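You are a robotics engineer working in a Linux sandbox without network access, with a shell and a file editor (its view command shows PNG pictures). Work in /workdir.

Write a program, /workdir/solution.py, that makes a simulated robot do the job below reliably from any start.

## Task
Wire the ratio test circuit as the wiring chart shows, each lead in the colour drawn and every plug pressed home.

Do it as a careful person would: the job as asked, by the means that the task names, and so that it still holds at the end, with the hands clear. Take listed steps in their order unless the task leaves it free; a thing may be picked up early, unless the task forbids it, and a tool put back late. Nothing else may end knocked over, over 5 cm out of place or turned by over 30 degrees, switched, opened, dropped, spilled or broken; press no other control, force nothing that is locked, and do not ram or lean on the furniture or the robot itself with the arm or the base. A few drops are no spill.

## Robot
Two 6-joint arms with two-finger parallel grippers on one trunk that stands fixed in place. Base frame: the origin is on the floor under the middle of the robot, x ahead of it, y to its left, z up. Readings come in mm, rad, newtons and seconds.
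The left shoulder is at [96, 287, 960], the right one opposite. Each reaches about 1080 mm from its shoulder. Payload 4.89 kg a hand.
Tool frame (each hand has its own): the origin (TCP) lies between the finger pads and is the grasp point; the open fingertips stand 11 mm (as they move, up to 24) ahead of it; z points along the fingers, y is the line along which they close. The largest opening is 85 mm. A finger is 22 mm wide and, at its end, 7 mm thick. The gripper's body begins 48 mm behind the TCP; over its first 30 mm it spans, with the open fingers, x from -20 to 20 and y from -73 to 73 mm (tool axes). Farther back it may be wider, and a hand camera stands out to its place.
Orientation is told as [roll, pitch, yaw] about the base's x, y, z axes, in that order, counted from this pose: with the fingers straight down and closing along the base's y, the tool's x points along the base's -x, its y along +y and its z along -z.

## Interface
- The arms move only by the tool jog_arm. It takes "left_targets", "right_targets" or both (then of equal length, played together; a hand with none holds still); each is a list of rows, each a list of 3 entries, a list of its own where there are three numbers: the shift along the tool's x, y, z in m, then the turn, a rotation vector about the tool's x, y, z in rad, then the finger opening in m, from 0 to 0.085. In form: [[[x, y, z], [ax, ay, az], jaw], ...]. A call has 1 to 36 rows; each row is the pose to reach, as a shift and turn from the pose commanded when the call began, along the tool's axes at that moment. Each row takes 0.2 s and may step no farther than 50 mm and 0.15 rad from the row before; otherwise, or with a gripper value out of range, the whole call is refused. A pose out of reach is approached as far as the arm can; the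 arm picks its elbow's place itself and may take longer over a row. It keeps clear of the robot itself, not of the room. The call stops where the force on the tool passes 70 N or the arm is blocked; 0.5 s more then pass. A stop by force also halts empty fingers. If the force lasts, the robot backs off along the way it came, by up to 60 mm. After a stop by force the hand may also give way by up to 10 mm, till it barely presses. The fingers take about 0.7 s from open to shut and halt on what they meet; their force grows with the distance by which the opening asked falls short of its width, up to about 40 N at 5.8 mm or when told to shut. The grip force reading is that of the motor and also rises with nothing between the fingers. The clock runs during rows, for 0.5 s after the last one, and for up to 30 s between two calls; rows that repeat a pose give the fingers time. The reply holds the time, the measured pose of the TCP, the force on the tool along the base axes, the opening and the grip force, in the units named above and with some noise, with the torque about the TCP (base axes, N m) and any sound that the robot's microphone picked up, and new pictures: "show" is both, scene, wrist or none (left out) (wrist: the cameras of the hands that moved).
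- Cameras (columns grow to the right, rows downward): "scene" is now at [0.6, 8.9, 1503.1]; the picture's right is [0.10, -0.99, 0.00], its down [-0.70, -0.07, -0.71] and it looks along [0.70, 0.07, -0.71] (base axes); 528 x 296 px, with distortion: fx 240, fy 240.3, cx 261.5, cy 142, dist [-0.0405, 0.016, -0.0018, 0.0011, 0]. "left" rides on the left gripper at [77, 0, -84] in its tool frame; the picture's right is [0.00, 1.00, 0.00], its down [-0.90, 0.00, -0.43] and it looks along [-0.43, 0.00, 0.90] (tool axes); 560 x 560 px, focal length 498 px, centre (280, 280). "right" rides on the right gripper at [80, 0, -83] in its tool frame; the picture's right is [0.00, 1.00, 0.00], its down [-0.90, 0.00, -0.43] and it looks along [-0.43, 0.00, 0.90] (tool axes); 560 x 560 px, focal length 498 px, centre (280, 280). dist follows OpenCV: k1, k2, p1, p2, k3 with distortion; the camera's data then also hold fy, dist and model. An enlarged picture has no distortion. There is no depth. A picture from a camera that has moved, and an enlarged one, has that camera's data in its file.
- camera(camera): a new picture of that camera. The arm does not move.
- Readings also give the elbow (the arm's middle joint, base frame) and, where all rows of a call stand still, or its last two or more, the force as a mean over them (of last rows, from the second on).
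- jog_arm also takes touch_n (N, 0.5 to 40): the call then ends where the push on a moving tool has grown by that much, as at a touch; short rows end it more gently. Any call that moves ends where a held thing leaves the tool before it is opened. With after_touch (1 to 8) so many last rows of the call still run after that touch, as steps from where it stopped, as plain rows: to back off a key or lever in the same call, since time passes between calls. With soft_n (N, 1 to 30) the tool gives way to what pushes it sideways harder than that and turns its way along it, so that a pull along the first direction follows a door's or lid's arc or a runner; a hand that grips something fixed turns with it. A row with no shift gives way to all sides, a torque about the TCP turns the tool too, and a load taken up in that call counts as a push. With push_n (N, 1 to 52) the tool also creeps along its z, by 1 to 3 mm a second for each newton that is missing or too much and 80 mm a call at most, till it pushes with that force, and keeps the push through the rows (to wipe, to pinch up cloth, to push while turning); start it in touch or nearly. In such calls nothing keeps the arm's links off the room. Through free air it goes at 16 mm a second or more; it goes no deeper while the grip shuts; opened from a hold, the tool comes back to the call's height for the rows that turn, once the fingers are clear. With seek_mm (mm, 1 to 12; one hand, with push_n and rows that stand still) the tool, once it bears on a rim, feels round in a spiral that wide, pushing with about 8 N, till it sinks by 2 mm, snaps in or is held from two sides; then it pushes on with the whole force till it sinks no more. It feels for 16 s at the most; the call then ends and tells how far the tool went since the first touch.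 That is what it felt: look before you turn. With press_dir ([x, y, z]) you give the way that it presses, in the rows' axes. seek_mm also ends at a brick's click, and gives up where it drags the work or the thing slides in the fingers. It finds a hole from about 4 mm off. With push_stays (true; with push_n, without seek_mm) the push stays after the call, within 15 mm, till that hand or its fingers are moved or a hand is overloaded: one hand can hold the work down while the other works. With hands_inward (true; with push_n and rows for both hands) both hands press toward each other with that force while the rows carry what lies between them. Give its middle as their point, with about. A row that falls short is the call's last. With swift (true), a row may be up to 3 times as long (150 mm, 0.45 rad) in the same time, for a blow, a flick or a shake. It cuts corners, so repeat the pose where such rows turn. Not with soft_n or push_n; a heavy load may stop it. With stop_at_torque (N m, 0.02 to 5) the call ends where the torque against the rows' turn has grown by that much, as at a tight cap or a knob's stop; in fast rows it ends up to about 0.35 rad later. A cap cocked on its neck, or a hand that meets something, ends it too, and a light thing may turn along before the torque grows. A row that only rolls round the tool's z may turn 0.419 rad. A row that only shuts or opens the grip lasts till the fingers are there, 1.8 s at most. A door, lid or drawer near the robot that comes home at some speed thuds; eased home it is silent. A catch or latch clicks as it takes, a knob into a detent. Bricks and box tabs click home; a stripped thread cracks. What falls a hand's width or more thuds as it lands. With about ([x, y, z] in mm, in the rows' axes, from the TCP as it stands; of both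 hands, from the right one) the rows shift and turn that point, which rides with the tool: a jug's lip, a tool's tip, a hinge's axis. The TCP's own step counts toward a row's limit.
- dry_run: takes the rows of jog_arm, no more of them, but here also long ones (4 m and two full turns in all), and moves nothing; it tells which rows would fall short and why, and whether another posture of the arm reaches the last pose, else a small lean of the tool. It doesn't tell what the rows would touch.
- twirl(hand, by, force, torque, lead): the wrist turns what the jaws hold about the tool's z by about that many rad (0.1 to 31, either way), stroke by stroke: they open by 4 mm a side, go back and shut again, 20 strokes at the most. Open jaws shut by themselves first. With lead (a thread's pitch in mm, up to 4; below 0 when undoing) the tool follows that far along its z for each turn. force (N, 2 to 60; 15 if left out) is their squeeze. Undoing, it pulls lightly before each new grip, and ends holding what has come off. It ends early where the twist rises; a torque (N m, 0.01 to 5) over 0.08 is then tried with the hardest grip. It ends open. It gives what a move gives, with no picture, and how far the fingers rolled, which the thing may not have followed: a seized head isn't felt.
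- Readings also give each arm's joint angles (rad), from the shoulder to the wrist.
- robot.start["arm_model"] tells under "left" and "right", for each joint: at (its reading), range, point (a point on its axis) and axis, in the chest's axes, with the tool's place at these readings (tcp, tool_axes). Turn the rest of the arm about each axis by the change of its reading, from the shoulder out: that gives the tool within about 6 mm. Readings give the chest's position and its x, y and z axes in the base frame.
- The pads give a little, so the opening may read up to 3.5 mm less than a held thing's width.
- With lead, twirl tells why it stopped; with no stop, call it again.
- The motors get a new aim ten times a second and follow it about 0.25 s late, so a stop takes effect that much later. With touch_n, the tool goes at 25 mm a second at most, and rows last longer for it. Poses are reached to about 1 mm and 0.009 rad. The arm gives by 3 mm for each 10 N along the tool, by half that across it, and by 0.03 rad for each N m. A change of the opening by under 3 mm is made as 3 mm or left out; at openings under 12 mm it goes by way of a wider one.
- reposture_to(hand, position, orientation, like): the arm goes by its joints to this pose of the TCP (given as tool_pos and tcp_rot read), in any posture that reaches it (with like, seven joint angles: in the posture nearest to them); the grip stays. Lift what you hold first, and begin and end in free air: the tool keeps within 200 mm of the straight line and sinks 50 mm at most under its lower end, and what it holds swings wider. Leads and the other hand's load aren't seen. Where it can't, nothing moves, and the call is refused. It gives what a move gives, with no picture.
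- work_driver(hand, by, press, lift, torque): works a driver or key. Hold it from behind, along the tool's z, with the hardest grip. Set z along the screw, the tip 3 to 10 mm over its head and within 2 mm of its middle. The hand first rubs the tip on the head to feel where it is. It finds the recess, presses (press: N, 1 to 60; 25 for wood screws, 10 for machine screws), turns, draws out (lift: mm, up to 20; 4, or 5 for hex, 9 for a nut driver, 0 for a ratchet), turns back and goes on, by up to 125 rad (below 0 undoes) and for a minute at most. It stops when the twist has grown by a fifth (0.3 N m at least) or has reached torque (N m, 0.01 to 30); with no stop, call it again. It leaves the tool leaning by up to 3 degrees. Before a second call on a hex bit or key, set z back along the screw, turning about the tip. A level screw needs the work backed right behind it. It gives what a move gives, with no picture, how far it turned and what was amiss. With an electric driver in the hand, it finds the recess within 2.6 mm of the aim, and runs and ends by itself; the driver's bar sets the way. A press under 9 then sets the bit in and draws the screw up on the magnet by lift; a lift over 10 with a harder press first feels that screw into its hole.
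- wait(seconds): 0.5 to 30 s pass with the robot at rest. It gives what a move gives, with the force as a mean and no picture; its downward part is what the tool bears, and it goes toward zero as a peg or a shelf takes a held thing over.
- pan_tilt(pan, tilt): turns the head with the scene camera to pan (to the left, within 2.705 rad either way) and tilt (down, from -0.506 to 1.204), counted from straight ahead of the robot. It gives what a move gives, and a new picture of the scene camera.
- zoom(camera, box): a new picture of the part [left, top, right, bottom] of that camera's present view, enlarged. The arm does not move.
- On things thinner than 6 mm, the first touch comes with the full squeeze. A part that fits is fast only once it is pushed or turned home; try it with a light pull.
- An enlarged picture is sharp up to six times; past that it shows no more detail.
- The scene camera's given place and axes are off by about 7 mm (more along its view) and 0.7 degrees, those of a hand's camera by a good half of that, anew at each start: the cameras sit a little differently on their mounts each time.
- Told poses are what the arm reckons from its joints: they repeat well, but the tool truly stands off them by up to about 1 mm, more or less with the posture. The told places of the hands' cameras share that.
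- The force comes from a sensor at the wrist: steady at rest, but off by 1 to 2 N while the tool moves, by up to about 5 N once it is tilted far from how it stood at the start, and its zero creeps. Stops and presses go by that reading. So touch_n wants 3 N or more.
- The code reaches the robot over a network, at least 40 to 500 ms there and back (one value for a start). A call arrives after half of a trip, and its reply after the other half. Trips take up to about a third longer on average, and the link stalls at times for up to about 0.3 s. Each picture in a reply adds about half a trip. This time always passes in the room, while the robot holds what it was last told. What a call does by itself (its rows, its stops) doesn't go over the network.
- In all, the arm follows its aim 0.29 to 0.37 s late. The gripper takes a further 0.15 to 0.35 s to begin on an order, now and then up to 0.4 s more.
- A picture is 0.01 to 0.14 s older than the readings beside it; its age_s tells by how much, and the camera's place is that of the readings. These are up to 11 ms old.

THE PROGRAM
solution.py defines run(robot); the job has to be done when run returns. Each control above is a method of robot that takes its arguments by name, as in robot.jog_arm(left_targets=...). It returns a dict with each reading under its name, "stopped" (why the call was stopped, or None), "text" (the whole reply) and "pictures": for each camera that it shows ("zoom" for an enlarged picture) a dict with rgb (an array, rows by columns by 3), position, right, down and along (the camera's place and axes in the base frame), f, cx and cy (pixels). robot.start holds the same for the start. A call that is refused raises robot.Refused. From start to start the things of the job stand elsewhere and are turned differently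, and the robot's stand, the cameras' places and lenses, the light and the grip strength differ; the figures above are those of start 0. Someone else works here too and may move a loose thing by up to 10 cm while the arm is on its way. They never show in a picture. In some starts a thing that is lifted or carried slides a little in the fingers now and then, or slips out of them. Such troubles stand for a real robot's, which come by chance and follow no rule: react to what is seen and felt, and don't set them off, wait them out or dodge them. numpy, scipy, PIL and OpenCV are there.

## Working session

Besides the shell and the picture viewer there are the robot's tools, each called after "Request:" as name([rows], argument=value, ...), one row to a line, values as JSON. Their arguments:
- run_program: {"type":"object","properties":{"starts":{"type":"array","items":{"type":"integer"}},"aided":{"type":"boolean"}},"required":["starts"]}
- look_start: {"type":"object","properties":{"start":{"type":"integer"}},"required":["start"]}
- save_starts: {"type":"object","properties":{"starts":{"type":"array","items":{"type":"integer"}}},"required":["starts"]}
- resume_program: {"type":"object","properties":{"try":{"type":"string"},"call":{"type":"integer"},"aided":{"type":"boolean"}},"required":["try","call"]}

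Start 0 reads:
t: 0.0
left_tool_pos: [631.7, 435.3, 1050.3]
left_tcp_rot: [0.0, 0.0, 0.0]
left_contact_force: [0.0, 0.0, 0.0]
left_ft_torque: [0.0, 0.0, 0.0]
left_opening: 85.2
left_finger_force: 0.0
left_joint angles: [-0.264, 0.175, 0.0, 1.618, 1.792, 1.571, -0.264]
left_elbow: [132.9, 431.9, 1379.0]
right_tool_pos: [540.2, -150.6, 1126.6]
right_tcp_rot: [0.0, 0.0, 0.0]
right_contact_force: [0.0, 0.0, 0.0]
right_ft_torque: [0.0, 0.0, 0.0]
right_opening: 85.2
right_finger_force: 0.1
right_joint angles: [0.265, 0.099, 0.0, 1.508, 1.607, 1.571, 0.265]
right_elbow: [99.2, -402.2, 1383.0]
chest position: [0.0, 0.1, 959.9]
chest axes: [[1.0, 0.0, 0.0], [0.0, 1.0, 0.0], [0.0, 0.0, 1.0]]
head pan, tilt: [0.103, 0.787]
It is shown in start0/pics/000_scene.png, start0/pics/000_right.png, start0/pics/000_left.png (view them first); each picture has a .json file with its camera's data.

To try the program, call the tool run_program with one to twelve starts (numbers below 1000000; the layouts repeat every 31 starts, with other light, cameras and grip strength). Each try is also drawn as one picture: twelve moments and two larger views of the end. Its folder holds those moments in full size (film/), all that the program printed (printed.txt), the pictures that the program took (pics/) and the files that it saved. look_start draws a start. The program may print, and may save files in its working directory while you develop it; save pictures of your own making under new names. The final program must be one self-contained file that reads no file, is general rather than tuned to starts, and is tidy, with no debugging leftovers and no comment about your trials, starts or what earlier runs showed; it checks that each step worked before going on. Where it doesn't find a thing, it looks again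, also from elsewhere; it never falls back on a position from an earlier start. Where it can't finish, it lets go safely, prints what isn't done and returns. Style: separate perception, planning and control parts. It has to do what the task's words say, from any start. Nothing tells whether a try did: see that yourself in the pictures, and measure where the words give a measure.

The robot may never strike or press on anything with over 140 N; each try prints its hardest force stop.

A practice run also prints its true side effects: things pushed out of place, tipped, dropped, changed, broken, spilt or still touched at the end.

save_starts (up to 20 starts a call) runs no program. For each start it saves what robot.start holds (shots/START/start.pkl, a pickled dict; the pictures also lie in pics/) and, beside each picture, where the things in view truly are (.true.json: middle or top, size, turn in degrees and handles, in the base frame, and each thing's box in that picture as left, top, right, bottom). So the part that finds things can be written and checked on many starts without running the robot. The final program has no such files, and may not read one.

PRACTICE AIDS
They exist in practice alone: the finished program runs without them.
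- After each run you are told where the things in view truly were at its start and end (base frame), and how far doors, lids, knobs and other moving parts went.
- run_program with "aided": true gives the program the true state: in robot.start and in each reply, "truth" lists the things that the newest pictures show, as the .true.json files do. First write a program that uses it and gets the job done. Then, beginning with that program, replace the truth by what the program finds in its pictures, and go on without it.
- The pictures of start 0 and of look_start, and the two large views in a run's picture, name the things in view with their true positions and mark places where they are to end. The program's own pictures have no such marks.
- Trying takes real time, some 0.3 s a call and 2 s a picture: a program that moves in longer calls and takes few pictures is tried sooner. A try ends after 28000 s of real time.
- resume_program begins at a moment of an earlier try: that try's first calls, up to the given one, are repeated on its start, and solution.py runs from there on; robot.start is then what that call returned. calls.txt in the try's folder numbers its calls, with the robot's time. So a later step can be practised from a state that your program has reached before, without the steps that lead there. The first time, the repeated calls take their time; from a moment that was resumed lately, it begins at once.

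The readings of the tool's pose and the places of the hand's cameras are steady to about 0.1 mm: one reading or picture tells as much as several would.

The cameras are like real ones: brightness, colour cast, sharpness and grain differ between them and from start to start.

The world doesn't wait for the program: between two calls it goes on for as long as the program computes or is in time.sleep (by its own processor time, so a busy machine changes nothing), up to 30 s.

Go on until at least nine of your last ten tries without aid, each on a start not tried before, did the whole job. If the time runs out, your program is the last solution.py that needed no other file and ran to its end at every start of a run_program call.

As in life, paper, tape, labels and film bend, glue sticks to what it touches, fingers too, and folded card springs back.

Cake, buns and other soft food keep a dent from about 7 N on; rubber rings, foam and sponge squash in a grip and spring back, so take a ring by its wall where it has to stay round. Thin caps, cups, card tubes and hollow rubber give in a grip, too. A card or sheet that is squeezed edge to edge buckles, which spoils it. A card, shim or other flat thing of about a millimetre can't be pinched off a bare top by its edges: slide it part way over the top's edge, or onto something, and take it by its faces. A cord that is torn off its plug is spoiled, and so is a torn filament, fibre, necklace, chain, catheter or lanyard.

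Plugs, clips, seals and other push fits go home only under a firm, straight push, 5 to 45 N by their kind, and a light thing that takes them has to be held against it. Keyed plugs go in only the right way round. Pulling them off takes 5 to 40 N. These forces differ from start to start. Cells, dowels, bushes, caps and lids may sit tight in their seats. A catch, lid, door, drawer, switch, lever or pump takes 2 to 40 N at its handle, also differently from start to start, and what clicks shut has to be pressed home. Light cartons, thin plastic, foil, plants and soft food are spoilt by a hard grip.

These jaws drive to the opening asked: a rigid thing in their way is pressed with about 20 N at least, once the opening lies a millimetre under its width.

```bash
cd /workdir; ls -laR . | head -50; cat start0/pics/*.json; nproc; free -g; python3 -V
```

```text
.:
total 16
drwxr-xr-x  4 agent agent 4096 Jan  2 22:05 .
drwxr-xr-x 22 root  root  4096 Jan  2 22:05 ..
drwxr-xr-x  2 agent agent 4096 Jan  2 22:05 pics
drwxr-xr-x  3 agent agent 4096 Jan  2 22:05 start0

./pics:
total 8
drwxr-xr-x 2 agent agent 4096 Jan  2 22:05 .
drwxr-xr-x 4 agent agent 4096 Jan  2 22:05 ..

./start0:
total 12
drwxr-xr-x 3 agent agent 4096 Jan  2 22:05 .
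drwxr-xr-x 4 agent agent 4096 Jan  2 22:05 ..
drwxr-xr-x 2 agent agent 4096 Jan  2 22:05 pics

./start0/pics:
total 992
drwxr-xr-x 2 agent agent   4096 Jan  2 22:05 .
drwxr-xr-x 3 agent agent   4096 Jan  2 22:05 ..
-rw-r--r-- 1 agent agent    194 Jan  1  1970 000_left.json
-rw-r--r-- 1 agent agent 367799 Jan  1  1970 000_left.png
-rw-r--r-- 1 agent agent    196 Jan  1  1970 000_right.json
-rw-r--r-- 1 agent agent 399501 Jan  1  1970 000_right.png
-rw-r--r-- 1 agent agent    269 Jan  1  1970 000_scene.json
-rw-r--r-- 1 agent agent 224623 Jan  1  1970 000_scene.png
{"position": [554.2, 435.3, 1134.2], "right": [0.0015, 1.0, -0.0007], "down": [0.9026, -0.001, 0.4305], "along": [0.4305, -0.0013, -0.9026], "f": 498.5, "cx": 280.0, "cy": 280.0, "age_s": 0.089}{"position": [459.4, -150.3, 1211.1], "right": [0.0015, 1.0, -0.0008], "down": [0.9026, -0.0011, 0.4307], "along": [0.4307, -0.0013, -0.9026], "f": 498.5, "cx": 280.0, "cy": 280.0, "age_s": 0.087}{"position": [0.6, 8.9, 1503.1], "right": [0.1019, -0.9948, 0.0], "down": [-0.7041, -0.0721, -0.7064], "along": [0.7027, 0.072, -0.7078], "f": 240.0, "cx": 261.5, "cy": 142.0, "fy": 240.3, "dist": [-0.0405, 0.016, -0.0018, 0.0011, 0], "model": "radial", "age_s": 0.094}2
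               total        used        free      shared  buff/cache   available
Mem:               3           0           3           0           0           3
Swap:              0           0           0
Python 3.13.15
```

View /workdir/start0/pics/000_scene.png

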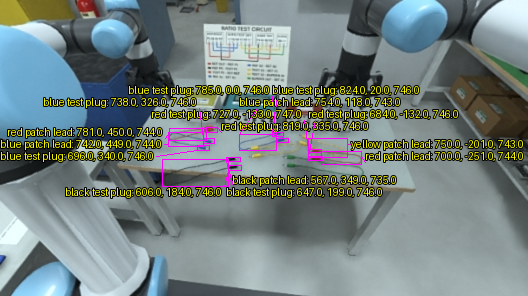

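View /workdir/start0/pics/000_right.png

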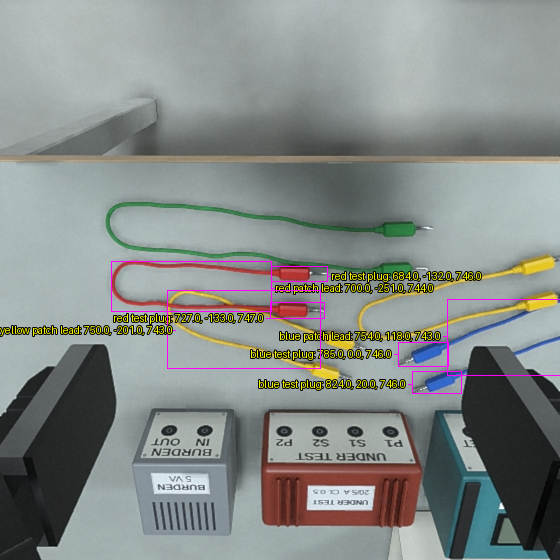

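View /workdir/start0/pics/000_left.png

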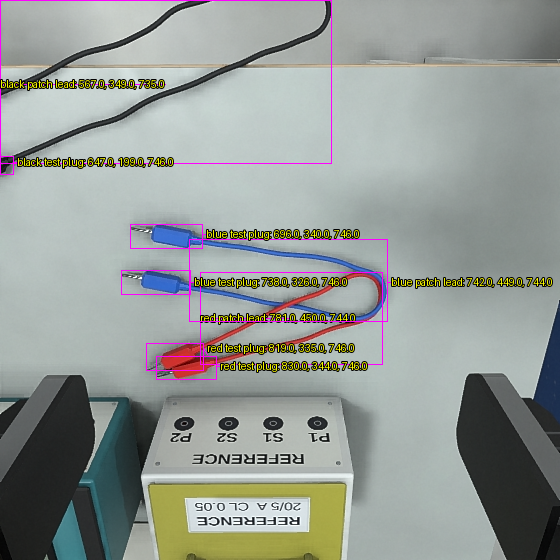

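Request:
save_starts(starts=[0,1,2,3,4,5,6,7,8,9,10,11])

```text
shots/0: start.pkl, pics/000_scene.true.json, pics/000_right.true.json, pics/000_left.true.json
shots/1: start.pkl, pics/000_scene.true.json, pics/000_right.true.json, pics/000_left.true.json
shots/2: start.pkl, pics/000_scene.true.json, pics/000_right.true.json, pics/000_left.true.json
shots/3: start.pkl, pics/000_scene.true.json, pics/000_right.true.json, pics/000_left.true.json
shots/4: start.pkl, pics/000_scene.true.json, pics/000_right.true.json, pics/000_left.true.json
shots/5: start.pkl, pics/000_scene.true.json, pics/000_right.true.json, pics/000_left.true.json
shots/6: start.pkl, pics/000_scene.true.json, pics/000_right.true.json, pics/000_left.true.json
shots/7: start.pkl, pics/000_scene.true.json, pics/000_right.true.json, pics/000_left.true.json
shots/8: start.pkl, pics/000_scene.true.json, pics/000_right.true.json, pics/000_left.true.json
shots/9: start.pkl, pics/000_scene.true.json, pics/000_right.true.json, pics/000_left.true.json
shots/10: start.pkl, pics/000_scene.true.json, pics/000_right.true.json, pics/000_left.true.json
shots/11: start.pkl, pics/000_scene.true.json, pics/000_right.true.json, pics/000_left.true.json
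```

Request:
look_start(start=1)

```text
t: 0.0
left_tool_pos: [526.3, 193.4, 1049.9]
left_tcp_rot: [0.0, 0.0, 0.0]
left_contact_force: [0.0, 0.0, 0.0]
left_ft_torque: [0.0, 0.0, 0.0]
left_opening: 85.2
left_finger_force: 0.1
left_joint angles: [0.19, 0.047, 0.0, 1.763, 1.81, 1.571, 0.19]
left_elbow: [78.1, 409.1, 1385.0]
right_tool_pos: [530.1, -181.7, 1068.4]
right_tcp_rot: [0.002, 0.0, 0.0]
right_contact_force: [0.0, 0.0, 0.0]
right_ft_torque: [0.0, 0.0, 0.0]
right_opening: 85.2
right_finger_force: 0.1
right_joint angles: [0.211, 0.059, 0.0, 1.702, 1.759, 1.569, 0.211]
right_elbow: [83.1, -408.0, 1384.1]
chest position: [0.1, 0.2, 960.1]
chest axes: [[1.0, 0.0, 0.0], [0.0, 1.0, 0.0], [0.0, 0.0, 1.0]]
head pan, tilt: [0.086, 0.791]
pictures: runs/002_start1/pics/000_scene.png, runs/002_start1/pics/000_right.png, runs/002_start1/pics/000_left.png
```

```bash
cd /workdir; ls shots/0/pics; for c in scene right left; do python3 -c "
import json,sys
d=json.load(open('shots/0/pics/000_$c.true.json'))
print(type(d))
for x in (d if isinstance(d,list) else d.items()): print(x)
"; done; python3 -c "
import pickle
d=pickle.load(open('shots/0/start.pkl','rb'))
for k,v in d.items():
    if k!='pictures': print(k,':',v)
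print({k:{a:(b if a!='rgb' else b.shape) for a,b in v.items()} for k,v in d['pictures'].items()})
"
```

```text
000_left.json
000_left.png
000_left.true.json
000_right.json
000_right.png
000_right.true.json
000_scene.json
000_scene.png
000_scene.true.json
<class 'dict'>
('time_s', 0.0)
('things', [{'name': 'red patch lead', 'centre': [781.0, 450.0, 744.0], 'corners': [[735.0, 511.0, 743.0], [806.0, 363.0, 746.0], [822.0, 374.0, 746.0], [769.0, 523.0, 742.0]], 'top_z': 747.0, 'box': [169, 128, 206, 140]}, {'name': 'red test plug', 'centre': [830.0, 344.0, 746.0], 'size': [13.0, 13.0, 50.0], 'yaw': -165.0, 'tilt': 90, 'foot_top_z': [740.0, 753.0]}, {'name': 'red test plug', 'centre': [819.0, 335.0, 746.0], 'size': [13.0, 13.0, 50.0], 'yaw': -155.0, 'tilt': 90, 'foot_top_z': [740.0, 753.0], 'box': [205, 127, 217, 132]}, {'name': 'black patch lead', 'centre': [567.0, 349.0, 735.0], 'corners': [[513.0, 458.0, 711.0], [595.0, 213.0, 747.0], [637.0, 228.0, 746.0], [541.0, 471.0, 721.0]], 'top_z': 747.0, 'box': [162, 159, 228, 186]}, {'name': 'black test plug', 'centre': [647.0, 199.0, 746.0], 'size': [13.0, 13.0, 50.0], 'yaw': -159.0, 'tilt': 90, 'foot_top_z': [740.0, 753.0], 'box': [226, 157, 240, 161]}, {'name': 'black test plug', 'centre': [606.0, 184.0, 746.0], 'size': [13.0, 13.0, 50.0], 'yaw': -159.0, 'tilt': 90, 'foot_top_z': [740.0, 753.0], 'box': [228, 165, 241, 170]}, {'name': 'red patch lead', 'centre': [700.0, -251.0, 744.0], 'corners': [[678.0, -320.0, 742.0], [714.0, -327.0, 743.0], [725.0, -164.0, 747.0], [683.0, -163.0, 746.0]], 'top_z': 748.0, 'box': [321, 151, 361, 164]}, {'name': 'red test plug', 'centre': [684.0, -132.0, 746.0], 'size': [13.0, 13.0, 50.0], 'yaw': -1.0, 'tilt': 90, 'foot_top_z': [740.0, 753.0], 'box': [308, 156, 322, 160]}, {'name': 'red test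 plug', 'centre': [727.0, -133.0, 747.0], 'size': [13.0, 13.0, 50.0], 'yaw': -3.0, 'tilt': 89, 'foot_top_z': [740.0, 754.0], 'box': [308, 149, 321, 152]}, {'name': 'blue patch lead', 'centre': [754.0, 118.0, 743.0], 'corners': [[707.0, 174.0, 742.0], [771.0, 28.0, 746.0], [810.0, 48.0, 746.0], [738.0, 190.0, 742.0]], 'top_z': 747.0, 'box': [239, 134, 276, 150]}, {'name': 'blue test plug', 'centre': [824.0, 20.0, 746.0], 'size': [13.0, 13.0, 50.0], 'yaw': -153.0, 'tilt': 90, 'foot_top_z': [740.0, 753.0], 'box': [272, 132, 283, 136]}, {'name': 'blue test plug', 'centre': [785.0, 0.0, 746.0], 'size': [13.0, 13.0, 50.0], 'yaw': -153.0, 'tilt': 90, 'foot_top_z': [740.0, 753.0], 'box': [276, 138, 288, 142]}, {'name': 'blue patch lead', 'centre': [742.0, 449.0, 744.0], 'corners': [[702.0, 370.0, 746.0], [744.0, 357.0, 746.0], [774.0, 514.0, 745.0], [740.0, 524.0, 745.0]], 'top_z': 747.0, 'box': [168, 132, 203, 146]}, {'name': 'blue test plug', 'centre': [738.0, 326.0, 746.0], 'size': [13.0, 13.0, 50.0], 'yaw': 168.0, 'tilt': 90, 'foot_top_z': [740.0, 753.0], 'box': [203, 138, 214, 143]}, {'name': 'blue test plug', 'centre': [696.0, 340.0, 746.0], 'size': [13.0, 13.0, 50.0], 'yaw': 168.0, 'tilt': 90, 'foot_top_z': [740.0, 753.0], 'box': [197, 145, 209, 150]}, {'name': 'yellow patch lead', 'centre': [750.0, -201.0, 743.0], 'corners': [[709.0, -261.0, 742.0], [736.0, -274.0, 742.0], [800.0, -125.0, 746.0], [758.0, -110.0, 746.0]], 'top_z': 747.0, 'box': [308, 138, 347, 157]}])
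<class 'dict'>
('time_s', 0.0)
('things', [{'name': 'red patch lead', 'centre': [781.0, 450.0, 744.0], 'corners': [[735.0, 511.0, 743.0], [806.0, 363.0, 746.0], [822.0, 374.0, 746.0], [769.0, 523.0, 742.0]], 'top_z': 747.0}, {'name': 'red test plug', 'centre': [830.0, 344.0, 746.0], 'size': [13.0, 13.0, 50.0], 'yaw': -165.0, 'tilt': 90, 'foot_top_z': [740.0, 753.0]}, {'name': 'red test plug', 'centre': [819.0, 335.0, 746.0], 'size': [13.0, 13.0, 50.0], 'yaw': -155.0, 'tilt': 90, 'foot_top_z': [740.0, 753.0]}, {'name': 'black patch lead', 'centre': [567.0, 349.0, 735.0], 'corners': [[513.0, 458.0, 711.0], [595.0, 213.0, 747.0], [637.0, 228.0, 746.0], [541.0, 471.0, 721.0]], 'top_z': 747.0}, {'name': 'black test plug', 'centre': [647.0, 199.0, 746.0], 'size': [13.0, 13.0, 50.0], 'yaw': -159.0, 'tilt': 90, 'foot_top_z': [740.0, 753.0]}, {'name': 'black test plug', 'centre': [606.0, 184.0, 746.0], 'size': [13.0, 13.0, 50.0], 'yaw': -159.0, 'tilt': 90, 'foot_top_z': [740.0, 753.0]}, {'name': 'red patch lead', 'centre': [700.0, -251.0, 744.0], 'corners': [[678.0, -320.0, 742.0], [714.0, -327.0, 743.0], [725.0, -164.0, 747.0], [683.0, -163.0, 746.0]], 'top_z': 748.0, 'box': [111, 261, 271, 311]}, {'name': 'red test plug', 'centre': [684.0, -132.0, 746.0], 'size': [13.0, 13.0, 50.0], 'yaw': -1.0, 'tilt': 90, 'foot_top_z': [740.0, 753.0], 'box': [271, 266, 327, 281]}, {'name': 'red test plug', 'centre': [727.0, -133.0, 747.0], 'size': [13.0, 13.0, 50.0], 'yaw': -3.0, 'tilt': 89, 'foot_top_z': [740.0, 754.0], 'box': [270, 302, 324, 318]}, {'name': 'blue patch lead', 'centre': [754.0, 118.0, 743.0], 'corners': [[707.0, 174.0, 742.0], [771.0, 28.0, 746.0], [810.0, 48.0, 746.0], [738.0, 190.0, 742.0]], 'top_z': 747.0, 'box': [447, 299, 560, 375]}, {'name': 'blue test plug', 'centre':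 [824.0, 20.0, 746.0], 'size': [13.0, 13.0, 50.0], 'yaw': -153.0, 'tilt': 90, 'foot_top_z': [740.0, 753.0], 'box': [412, 371, 461, 393]}, {'name': 'blue test plug', 'centre': [785.0, 0.0, 746.0], 'size': [13.0, 13.0, 50.0], 'yaw': -153.0, 'tilt': 90, 'foot_top_z': [740.0, 753.0], 'box': [398, 342, 448, 366]}, {'name': 'blue patch lead', 'centre': [742.0, 449.0, 744.0], 'corners': [[702.0, 370.0, 746.0], [744.0, 357.0, 746.0], [774.0, 514.0, 745.0], [740.0, 524.0, 745.0]], 'top_z': 747.0}, {'name': 'blue test plug', 'centre': [738.0, 326.0, 746.0], 'size': [13.0, 13.0, 50.0], 'yaw': 168.0, 'tilt': 90, 'foot_top_z': [740.0, 753.0]}, {'name': 'blue test plug', 'centre': [696.0, 340.0, 746.0], 'size': [13.0, 13.0, 50.0], 'yaw': 168.0, 'tilt': 90, 'foot_top_z': [740.0, 753.0]}, {'name': 'yellow patch lead', 'centre': [750.0, -201.0, 743.0], 'corners': [[709.0, -261.0, 742.0], [736.0, -274.0, 742.0], [800.0, -125.0, 746.0], [758.0, -110.0, 746.0]], 'top_z': 747.0, 'box': [167, 290, 320, 368]}])
<class 'dict'>
('time_s', 0.0)
('things', [{'name': 'red patch lead', 'centre': [781.0, 450.0, 744.0], 'corners': [[735.0, 511.0, 743.0], [806.0, 363.0, 746.0], [822.0, 374.0, 746.0], [769.0, 523.0, 742.0]], 'top_z': 747.0, 'box': [200, 272, 382, 364]}, {'name': 'red test plug', 'centre': [830.0, 344.0, 746.0], 'size': [13.0, 13.0, 50.0], 'yaw': -165.0, 'tilt': 90, 'foot_top_z': [740.0, 753.0], 'box': [156, 356, 216, 379]}, {'name': 'red test plug', 'centre': [819.0, 335.0, 746.0], 'size': [13.0, 13.0, 50.0], 'yaw': -155.0, 'tilt': 90, 'foot_top_z': [740.0, 753.0], 'box': [146, 343, 203, 370]}, {'name': 'black patch lead', 'centre': [567.0, 349.0, 735.0], 'corners': [[513.0, 458.0, 711.0], [595.0, 213.0, 747.0], [637.0, 228.0, 746.0], [541.0, 471.0, 721.0]], 'top_z': 747.0, 'box': [0, 0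, 331, 163]}, {'name': 'black test plug', 'centre': [647.0, 199.0, 746.0], 'size': [13.0, 13.0, 50.0], 'yaw': -159.0, 'tilt': 90, 'foot_top_z': [740.0, 753.0], 'box': [0, 156, 13, 174]}, {'name': 'black test plug', 'centre': [606.0, 184.0, 746.0], 'size': [13.0, 13.0, 50.0], 'yaw': -159.0, 'tilt': 90, 'foot_top_z': [740.0, 753.0]}, {'name': 'red patch lead', 'centre': [700.0, -251.0, 744.0], 'corners': [[678.0, -320.0, 742.0], [714.0, -327.0, 743.0], [725.0, -164.0, 747.0], [683.0, -163.0, 746.0]], 'top_z': 748.0}, {'name': 'red test plug', 'centre': [684.0, -132.0, 746.0], 'size': [13.0, 13.0, 50.0], 'yaw': -1.0, 'tilt': 90, 'foot_top_z': [740.0, 753.0]}, {'name': 'red test plug', 'centre': [727.0, -133.0, 747.0], 'size': [13.0, 13.0, 50.0], 'yaw': -3.0, 'tilt': 89, 'foot_top_z': [740.0, 754.0]}, {'name': 'blue patch lead', 'centre': [754.0, 118.0, 743.0], 'corners': [[707.0, 174.0, 742.0], [771.0, 28.0, 746.0], [810.0, 48.0, 746.0], [738.0, 190.0, 742.0]], 'top_z': 747.0}, {'name': 'blue test plug', 'centre': [824.0, 20.0, 746.0], 'size': [13.0, 13.0, 50.0], 'yaw': -153.0, 'tilt': 90, 'foot_top_z': [740.0, 753.0]}, {'name': 'blue test plug', 'centre': [785.0, 0.0, 746.0], 'size': [13.0, 13.0, 50.0], 'yaw': -153.0, 'tilt': 90, 'foot_top_z': [740.0, 753.0]}, {'name': 'blue patch lead', 'centre': [742.0, 449.0, 744.0], 'corners': [[702.0, 370.0, 746.0], [744.0, 357.0, 746.0], [774.0, 514.0, 745.0], [740.0, 524.0, 745.0]], 'top_z': 747.0, 'box': [189, 239, 387, 321]}, {'name': 'blue test plug', 'centre': [738.0, 326.0, 746.0], 'size': [13.0, 13.0, 50.0], 'yaw': 168.0, 'tilt': 90, 'foot_top_z': [740.0, 753.0], 'box': [121, 270, 190, 294]}, {'name': 'blue test plug', 'centre': [696.0, 340.0, 746.0], 'size': [13.0, 13.0, 50.0], 'yaw': 168.0, 'tilt': 90, 'foot_top_z': [740.0,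 753.0], 'box': [130, 224, 202, 248]}, {'name': 'yellow patch lead', 'centre': [750.0, -201.0, 743.0], 'corners': [[709.0, -261.0, 742.0], [736.0, -274.0, 742.0], [800.0, -125.0, 746.0], [758.0, -110.0, 746.0]], 'top_z': 747.0}])
stopped : None
text : t: 0.0
left_tool_pos: [631.7, 435.3, 1050.3]
left_tcp_rot: [0.0, 0.0, 0.0]
left_contact_force: [0.0, 0.0, 0.0]
left_ft_torque: [0.0, 0.0, 0.0]
left_opening: 85.2
left_finger_force: 0.0
left_joint angles: [-0.264, 0.175, 0.0, 1.618, 1.792, 1.571, -0.264]
left_elbow: [132.9, 431.9, 1379.0]
right_tool_pos: [540.2, -150.6, 1126.6]
right_tcp_rot: [0.0, 0.0, 0.0]
right_contact_force: [0.0, 0.0, 0.0]
right_ft_torque: [0.0, 0.0, 0.0]
right_opening: 85.2
right_finger_force: 0.1
right_joint angles: [0.265, 0.099, 0.0, 1.508, 1.607, 1.571, 0.265]
right_elbow: [99.2, -402.2, 1383.0]
chest position: [0.0, 0.1, 959.9]
chest axes: [[1.0, 0.0, 0.0], [0.0, 1.0, 0.0], [0.0, 0.0, 1.0]]
head pan, tilt: [0.103, 0.787]
t : 0.0
left_tool_pos : [631.7, 435.3, 1050.3]
left_tcp_rot : [0.0, 0.0, 0.0]
left_contact_force : [0.0, 0.0, 0.0]
left_ft_torque : [0.0, 0.0, 0.0]
left_opening : 85.2
left_finger_force : 0.0
left_joint angles : [-0.264, 0.175, 0.0, 1.618, 1.792, 1.571, -0.264]
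left_elbow : [132.9, 431.9, 1379.0]
right_tool_pos : [540.2, -150.6, 1126.6]
right_tcp_rot : [0.0, 0.0, 0.0]
right_contact_force : [0.0, 0.0, 0.0]
right_ft_torque : [0.0, 0.0, 0.0]
right_opening : 85.2
right_finger_force : 0.1
right_joint angles : [0.265, 0.099, 0.0, 1.508, 1.607, 1.571, 0.265]
right_elbow : [99.2, -402.2, 1383.0]
chest position : [0.0, 0.1, 959.9]
chest axes : [[1.0, 0.0, 0.0], [0.0, 1.0, 0.0], [0.0, 0.0, 1.0]]
head pan, tilt : [0.103, 0.787]
arm_model : {'left': {'at': [-0.26302, 0.17418, 0.0, 1.61844, 1.7928, 1.5708, -0.26302], 'range': [[-2.96706, 2.96706], [-1.65806, 1.95477], [0.0, 0.0], [0.03491, 2.86234], [-1.15192, 4.76475], [-2.96706, 2.96706], [-3.05433, 3.05433]], 'point': [[60.0, 420.0, 0.0], [95.9, 286.7, 0.0], [95.9, 286.7, 0.0], [133.0, 432.4, 418.6], [502.2, 531.8, 332.3], [535.2, 409.2, 332.3], [631.8, 435.2, 232.3]], 'axis': [[0.0, 0.0, -1.0], [-0.26, 0.9656, 0.0], [0.0, 0.0, 0.0], [-0.26, 0.9656, 0.0], [0.26, -0.9656, 0.0], [0.9656, 0.26, 0.0002], [-0.0002, 0.0, 1.0]], 'slides': [False, False, False, False, False, False, False], 'tcp': [631.8, 435.2, 90.3], 'tool_axes': [[-1.0, 0.0, -0.0002], [0.0, 1.0, 0.0], [0.0002, 0.0, -1.0]]}, 'right': {'at': [0.26564, 0.09983, 0.0, 1.50727, 1.60727, 1.57097, 0.26581], 'range': [[-2.96706, 2.96706], [-1.65806, 1.95477], [0.0, 0.0], [0.03491, 2.86234], [-1.15192, 4.76475], [-2.96706, 2.96706], [-3.05433, 3.05433]], 'point': [[60.0, -420.0, 0.0], [23.8, -286.8, 0.0], [23.8, -286.8, 0.0], [99.0, -402.1, 422.9], [477.0, -299.3, 408.7], [443.7, -176.8, 408.7], [540.2, -150.5, 308.7]], 'axis': [[0.0, 0.0, 1.0], [-0.2624, 0.9649, 0.0], [0.0, 0.0, 0.0], [-0.2624, 0.9649, 0.0], [0.2624, -0.9649, 0.0], [-0.9649, -0.2624, -0.0003], [0.0003, -0.0001, -1.0]], 'slides': [False, False, False, False, False, False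, False], 'tcp': [540.3, -150.6, 166.7], 'tool_axes': [[-1.0, 0.0003, -0.0003], [0.0003, 1.0, -0.0001], [0.0003, -0.0001, -1.0]]}}
{'scene': {'position': array([6.0000e-01, 8.9000e+00, 1.5031e+03]), 'right': array([ 0.1019, -0.9948,  0.    ]), 'down': array([-0.7041, -0.0721, -0.7064]), 'along': array([ 0.7027,  0.072 , -0.7078]), 'f': 240.0, 'cx': 261.5, 'cy': 142.0, 'fy': 240.3, 'dist': array([-0.0405,  0.016 , -0.0018,  0.0011,  0.    ]), 'model': 'radial', 'age_s': 0.094, 'rgb': (296, 528, 3)}, 'right': {'position': array([ 459.4, -150.3, 1211.1]), 'right': array([ 1.5e-03,  1.0e+00, -8.0e-04]), 'down': array([ 0.9026, -0.0011,  0.4307]), 'along': array([ 0.4307, -0.0013, -0.9026]), 'f': 498.5, 'cx': 280.0, 'cy': 280.0, 'age_s': 0.087, 'rgb': (560, 560, 3)}, 'left': {'position': array([ 554.2,  435.3, 1134.2]), 'right': array([ 1.5e-03,  1.0e+00, -7.0e-04]), 'down': array([ 0.9026, -0.001 ,  0.4305]), 'along': array([ 0.4305, -0.0013, -0.9026]), 'f': 498.5, 'cx': 280.0, 'cy': 280.0, 'age_s': 0.089, 'rgb': (560, 560, 3)}}
```

```bash
cd /workdir; mkdir -p tmp; python3 -c "
from PIL import Image
ims=[Image.open(f'shots/{i}/pics/000_scene.png') for i in range(12)]
W=Image.new('RGB',(528*3,296*4))
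for i,m in enumerate(ims): W.paste(m,((i%3)*528,(i//3)*296))
W.save('tmp/a.png')
"; python3 -c "import cv2,scipy,numpy;print(cv2.__version__,scipy.__version__,numpy.__version__)"; pip list 2>/dev/null; which gcc g++ cc; fc-list | head
```

```text
4.12.0 1.16.1 2.3.5which: no gcc in (/usr/local/sbin:/usr/local/bin:/usr/sbin:/usr/bin:/sbin:/bin)
which: no g++ in (/usr/local/sbin:/usr/local/bin:/usr/sbin:/usr/bin:/sbin:/bin)
which: no cc in (/usr/local/sbin:/usr/local/bin:/usr/sbin:/usr/bin:/sbin:/bin)
bash: fc-list: command not found
```

View /workdir/tmp/a.png

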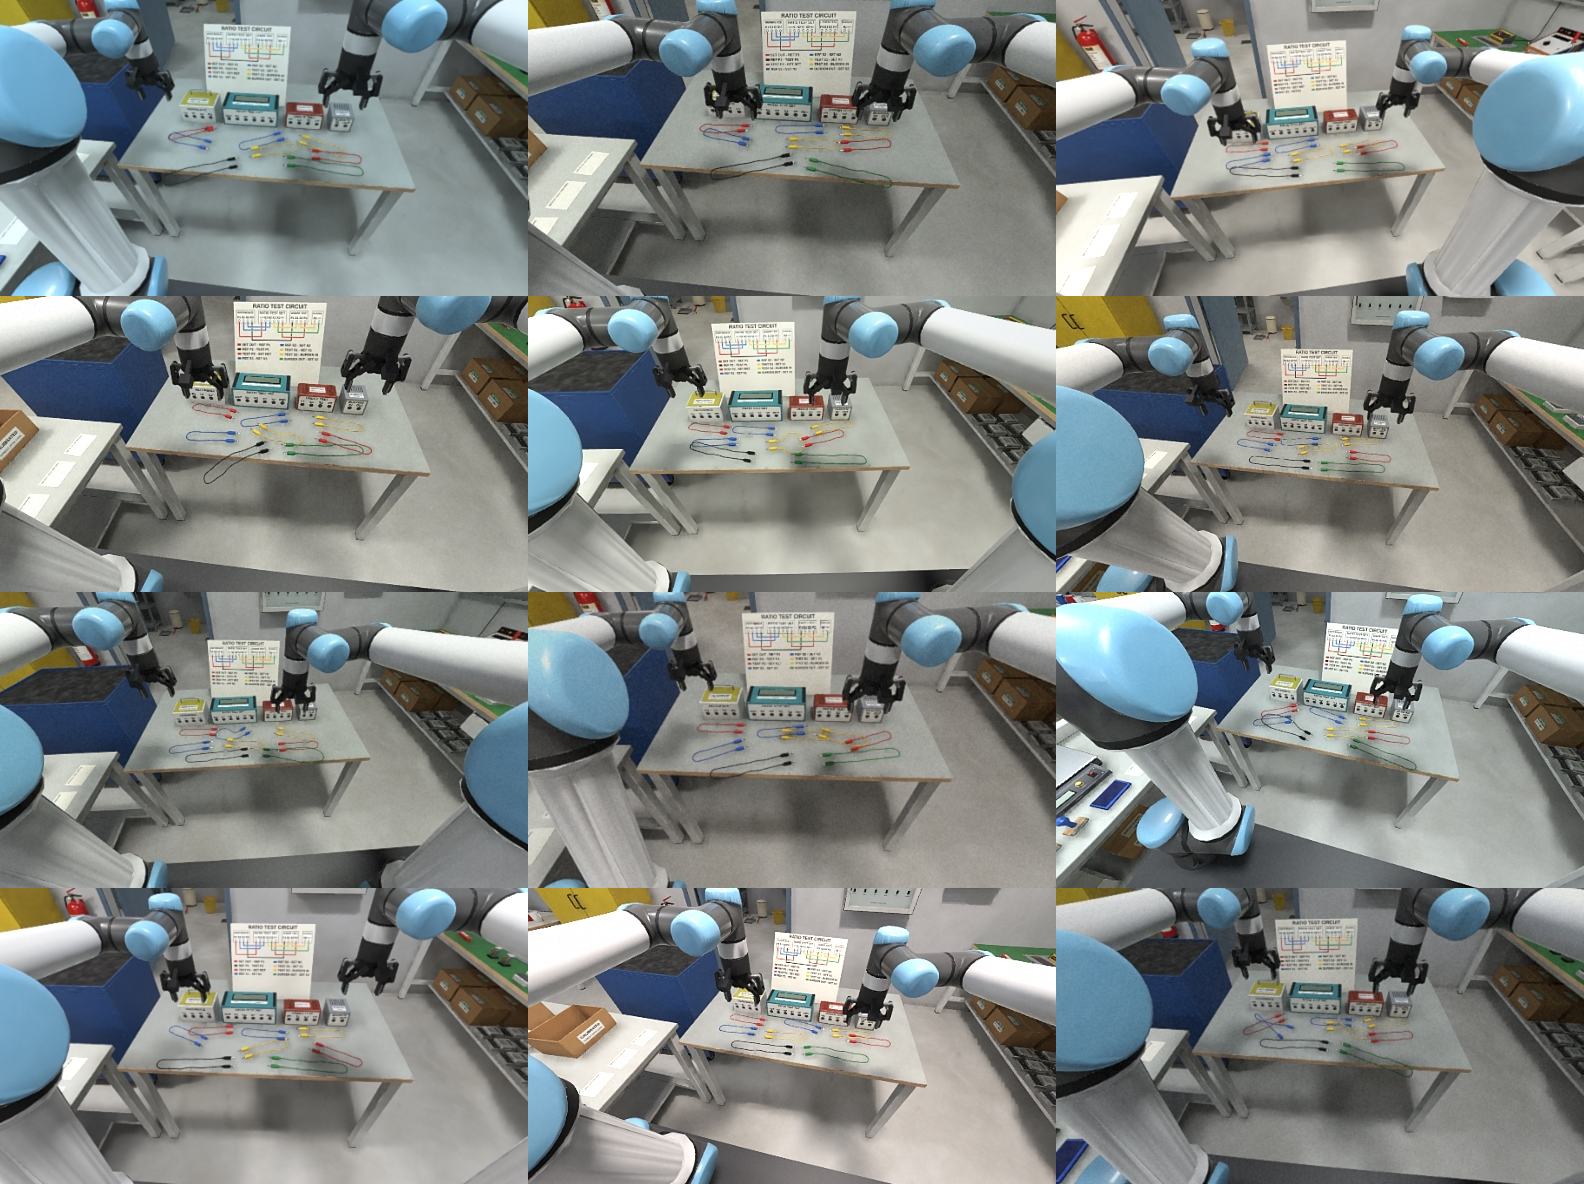

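```bash
cd /workdir; cat > solution.py <<'EOF'
import numpy as np
def run(robot):
    r=robot.zoom(camera="scene", box=[195,15,300,95])
    print(r['text']); print({k:v for k,v in r['pictures']['zoom'].items() if k!='rgb'}, r['pictures']['zoom']['rgb'].shape)
    print(r.get('truth'))
    r=robot.zoom(camera="scene", box=[170,80,270,135])
    r=robot.zoom(camera="scene", box=[265,80,365,135])
    r=robot.zoom(camera="scene", box=[150,80,380,200])
    r=robot.zoom(camera="left", box=[130,330,370,570-10])
    print({k:v for k,v in r['pictures']['zoom'].items() if k!='rgb'}, r['pictures']['zoom']['rgb'].shape)
    print(r.get('truth'))
    r=robot.zoom(camera="left", box=[120,210,220,310])
    r=robot.zoom(camera="right", box=[120,380,300,560])
    r=robot.zoom(camera="right", box=[255,380,435,560])
    print(r.get('truth'))
EOF
```

```text
(no output)
```

Request:
run_program(starts=[0], aided=true)

```text
start 0: the program ran to its end; ended at 1 s after 8 calls; force stops 0; side effects: none; picture: runs/003_start0/film.png
truly, at the start (base frame, mm): red patch lead middle [781.0, 450.0, 744.0]; red test plug middle [830.0, 344.0, 746.0], turned -165.0 degrees; red test plug middle [819.0, 335.0, 746.0], turned -155.0 degrees; black patch lead middle [567.0, 349.0, 735.0]; black test plug middle [647.0, 199.0, 746.0], turned -159.0 degrees; black test plug middle [606.0, 184.0, 746.0], turned -159.0 degrees; red patch lead middle [700.0, -251.0, 744.0]; red test plug middle [684.0, -132.0, 746.0], turned -1.0 degrees; red test plug middle [727.0, -133.0, 747.0], turned -3.0 degrees; blue patch lead middle [754.0, 118.0, 743.0]; blue test plug middle [824.0, 20.0, 746.0], turned -153.0 degrees; blue test plug middle [785.0, 0.0, 746.0], turned -153.0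 degrees; blue patch lead middle [742.0, 449.0, 744.0]; blue test plug middle [738.0, 326.0, 746.0], turned 168.0 degrees; blue test plug middle [696.0, 340.0, 746.0], turned 168.0 degrees; yellow patch lead middle [750.0, -201.0, 743.0]
truly, at the end (base frame, mm): red patch lead middle [781.0, 450.0, 744.0]; red test plug middle [830.0, 344.0, 746.0], turned -165.0 degrees; red test plug middle [819.0, 335.0, 746.0], turned -155.0 degrees; black patch lead middle [567.0, 349.0, 735.0]; black test plug middle [647.0, 199.0, 746.0], turned -159.0 degrees; black test plug middle [606.0, 184.0, 746.0], turned -159.0 degrees; red patch lead middle [700.0, -251.0, 744.0]; red test plug middle [684.0, -132.0, 746.0], turned -1.0 degrees; red test plug middle [727.0, -133.0, 747.0], turned -3.0 degrees; blue patch lead middle [754.0, 118.0, 743.0]; blue test plug middle [824.0, 20.0, 746.0], turned -153.0 degrees; blue test plug middle [785.0, 0.0, 746.0], turned -153.0 degrees; blue patch lead middle [742.0, 449.0, 744.0]; blue test plug middle [738.0, 326.0, 746.0], turned 168.0 degrees; blue test plug middle [696.0, 340.0, 746.0], turned 168.0 degrees; yellow patch lead middle [750.0, -201.0, 743.0]
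, 'corners': [[735.0, 511.0, 743.0], [806.0, 363.0, 746.0], [822.0, 374.0, 746.0], [769.0, 523.0, 742.0]], 'top_z': 747.0}, {'name': 'red test plug', 'centre': [830.0, 344.0, 746.0], 'size': [13.0, 13.0, 50.0], 'yaw': -165.0, 'tilt': 90, 'foot_top_z': [740.0, 753.0]}, {'name': 'red test plug', 'centre': [819.0, 335.0, 746.0], 'size': [13.0, 13.0, 50.0], 'yaw': -155.0, 'tilt': 90, 'foot_top_z': [740.0, 753.0]}, {'name': 'black patch lead', 'centre': [567.0, 349.0, 735.0], 'corners': [[513.0, 458.0, 711.0], [595.0, 213.0, 747.0], [637.0, 228.0, 746.0], [541.0, 471.0, 721.0]], 'top_z': 747.0}, {'name': 'black test plug', 'centre': [647.0, 199.0, 746.0], 'size': [13.0, 13.0, 50.0], 'yaw': -159.0, 'tilt': 90, 'foot_top_z': [740.0, 753.0]}, {'name': 'black test plug', 'centre': [606.0, 184.0, 746.0], 'size': [13.0, 13.0, 50.0], 'yaw': -159.0, 'tilt': 90, 'foot_top_z': [740.0, 753.0]}, {'name': 'red patch lead', 'centre': [700.0, -251.0, 744.0], 'corners': [[678.0, -320.0, 742.0], [714.0, -327.0, 743.0], [725.0, -164.0, 747.0], [683.0, -163.0, 746.0]], 'top_z': 748.0}, {'name': 'red test plug', 'centre': [684.0, -132.0, 746.0], 'size': [13.0, 13.0, 50.0], 'yaw': -1.0, 'tilt': 90, 'foot_top_z': [740.0, 753.0]}, {'name': 'red test plug', 'centre': [727.0, -133.0, 747.0], 'size': [13.0, 13.0, 50.0], 'yaw': -3.0, 'tilt': 89, 'foot_top_z': [740.0, 754.0]}, {'name': 'blue patch lead', 'centre': [754.0, 118.0, 743.0], 'corners': [[707.0, 174.0, 742.0], [771.0, 28.0, 746.0], [810.0, 48.0, 746.0], [738.0, 190.0, 742.0]], 'top_z': 747.0}, {'name': 'blue test plug', 'centre': [824.0, 20.0, 746.0], 'size': [13.0, 13.0, 50.0], 'yaw': -153.0, 'tilt': 90, 'foot_top_z': [740.0, 753.0]}, {'name': 'blue test plug', 'centre': [785.0, 0.0, 746.0], 'size': [13.0, 13.0, 50.0], 'yaw': -153.0, 'tilt':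 90, 'foot_top_z': [740.0, 753.0]}, {'name': 'blue patch lead', 'centre': [742.0, 449.0, 744.0], 'corners': [[702.0, 370.0, 746.0], [744.0, 357.0, 746.0], [774.0, 514.0, 745.0], [740.0, 524.0, 745.0]], 'top_z': 747.0}, {'name': 'blue test plug', 'centre': [738.0, 326.0, 746.0], 'size': [13.0, 13.0, 50.0], 'yaw': 168.0, 'tilt': 90, 'foot_top_z': [740.0, 753.0]}, {'name': 'blue test plug', 'centre': [696.0, 340.0, 746.0], 'size': [13.0, 13.0, 50.0], 'yaw': 168.0, 'tilt': 90, 'foot_top_z': [740.0, 753.0]}, {'name': 'yellow patch lead', 'centre': [750.0, -201.0, 743.0], 'corners': [[709.0, -261.0, 742.0], [736.0, -274.0, 742.0], [800.0, -125.0, 746.0], [758.0, -110.0, 746.0]], 'top_z': 747.0}]
```

```bash
cd /workdir; ls -R runs/003_start0; cat runs/003_start0/calls.txt; cut -c1-400 runs/003_start0/printed.txt
```

```text
runs/003_start0:
calls.txt
film
film.png
pics
printed.txt
solution.py

runs/003_start0/film:
00_0s.png
01_0s.png
02_0s.png
03_0s.png
04_0s.png
05_0s.png
06_1s.png
07_1s.png
08_1s.png
09_1s.png
10_1s.png
11_1s.png

runs/003_start0/pics:
000_left.json
000_left.png
000_right.json
000_right.png
000_scene.json
000_scene.png
001_zoom.json
001_zoom.png
002_zoom.json
002_zoom.png
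003_zoom.json
003_zoom.png
004_zoom.json
004_zoom.png
005_zoom.json
005_zoom.png
006_zoom.json
006_zoom.png
007_zoom.json
007_zoom.png
008_zoom.json
008_zoom.png
1 0.1 s zoom
2 0.3 s zoom
3 0.4 s zoom
4 0.6 s zoom
5 0.8 s zoom
6 0.9 s zoom
7 1.1 s zoom
8 1.2 s zoom
3.65 times; it has an f, cx and cy of its own
{'position': array([6.0000e-01, 8.9000e+00, 1.5031e+03]), 'right': array([ 0.1019, -0.9948,  0.    ]), 'down': array([-0.7041, -0.0721, -0.7064]), 'along': array([ 0.7027,  0.072 , -0.7078]), 'f': 875.9, 'cx': 316.1, 'cy': 467.5, 'age_s': 0.104} (296, 528, 3)
[{'name': 'red patch lead', 'centre': [781.0, 450.0, 744.0], 'corners': [[735.0, 511.0, 743.0], [806.0, 363.0, 746.0], [822.0, 374.0, 746.0], [769.0, 523.0, 742.0]], 'top_z': 747.0}, {'name': 'red test plug', 'centre': [830.0, 344.0, 746.0], 'size': [13.0, 13.0, 50.0], 'yaw': -165.0, 'tilt': 90, 'foot_top_z': [740.0, 753.0]}, {'name': 'red test plug', 'centre': [819.0, 335.0, 746.0], 'size': [13.0
{'position': array([ 554.2,  435.3, 1134.3]), 'right': array([ 1.5e-03,  1.0e+00, -7.0e-04]), 'down': array([ 0.9026, -0.001 ,  0.4305]), 'along': array([ 0.4305, -0.0013, -0.9026]), 'f': 1163.2, 'cx': 350.0, 'cy': -93.3, 'age_s': 0.106} (560, 560, 3)
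[{'name': 'red patch lead', 'centre': [781.0, 450.0, 744.0], 'corners': [[735.0, 511.0, 743.0], [806.0, 363.0, 746.0], [822.0, 374.0, 746.0], [769.0, 523.0, 742.0]], 'top_z': 747.0}, {'name': 'red test plug', 'centre': [830.0, 344.0, 746.0], 'size': [13.0, 13.0, 50.0], 'yaw': -165.0, 'tilt': 90, 'foot_top_z': [740.0, 753.0]}, {'name': 'red test plug', 'centre': [819.0, 335.0, 746.0], 'size': [13.0
[{'name': 'red patch lead', 'centre': [781.0, 450.0, 744.0], 'corners': [[735.0, 511.0, 743.0], [806.0, 363.0, 746.0], [822.0, 374.0, 746.0], [769.0, 523.0, 742.0]], 'top_z': 747.0}, {'name': 'red test plug', 'centre': [830.0, 344.0, 746.0], 'size': [13.0, 13.0, 50.0], 'yaw': -165.0, 'tilt': 90, 'foot_top_z': [740.0, 753.0]}, {'name': 'red test plug', 'centre': [819.0, 335.0, 746.0], 'size': [13.0
```

```bash
cd /workdir; cat > mont.py <<'EOF'
import sys
from PIL import Image, ImageDraw
def mont(files,out,cols=3,scale=1.0,label=True):
    ims=[Image.open(f).convert('RGB') for f in files]
    if scale!=1: ims=[m.resize((int(m.width*scale),int(m.height*scale)),Image.LANCZOS) for m in ims]
    w=max(m.width for m in ims);h=max(m.height for m in ims)
    rows=(len(ims)+cols-1)//cols
    W=Image.new('RGB',(w*cols,h*rows))
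    d=ImageDraw.Draw(W)
    for i,m in enumerate(ims):
        W.paste(m,((i%cols)*w,(i//cols)*h))
        if label: d.text(((i%cols)*w+2,(i//cols)*h+2),files[i].split('/')[-1][:-4],fill=(255,0,255))
    W.save(out)
if __name__=='__main__':
    mont(sys.argv[4:],sys.argv[1],int(sys.argv[2]),float(sys.argv[3]))
EOF
python3 mont.py tmp/a.png 2 1.5 runs/003_start0/pics/00[1-4]_zoom.png; python3 mont.py tmp/b.png 2 1 runs/003_start0/pics/00[5-8]_zoom.png
```

```text
(no output)
```

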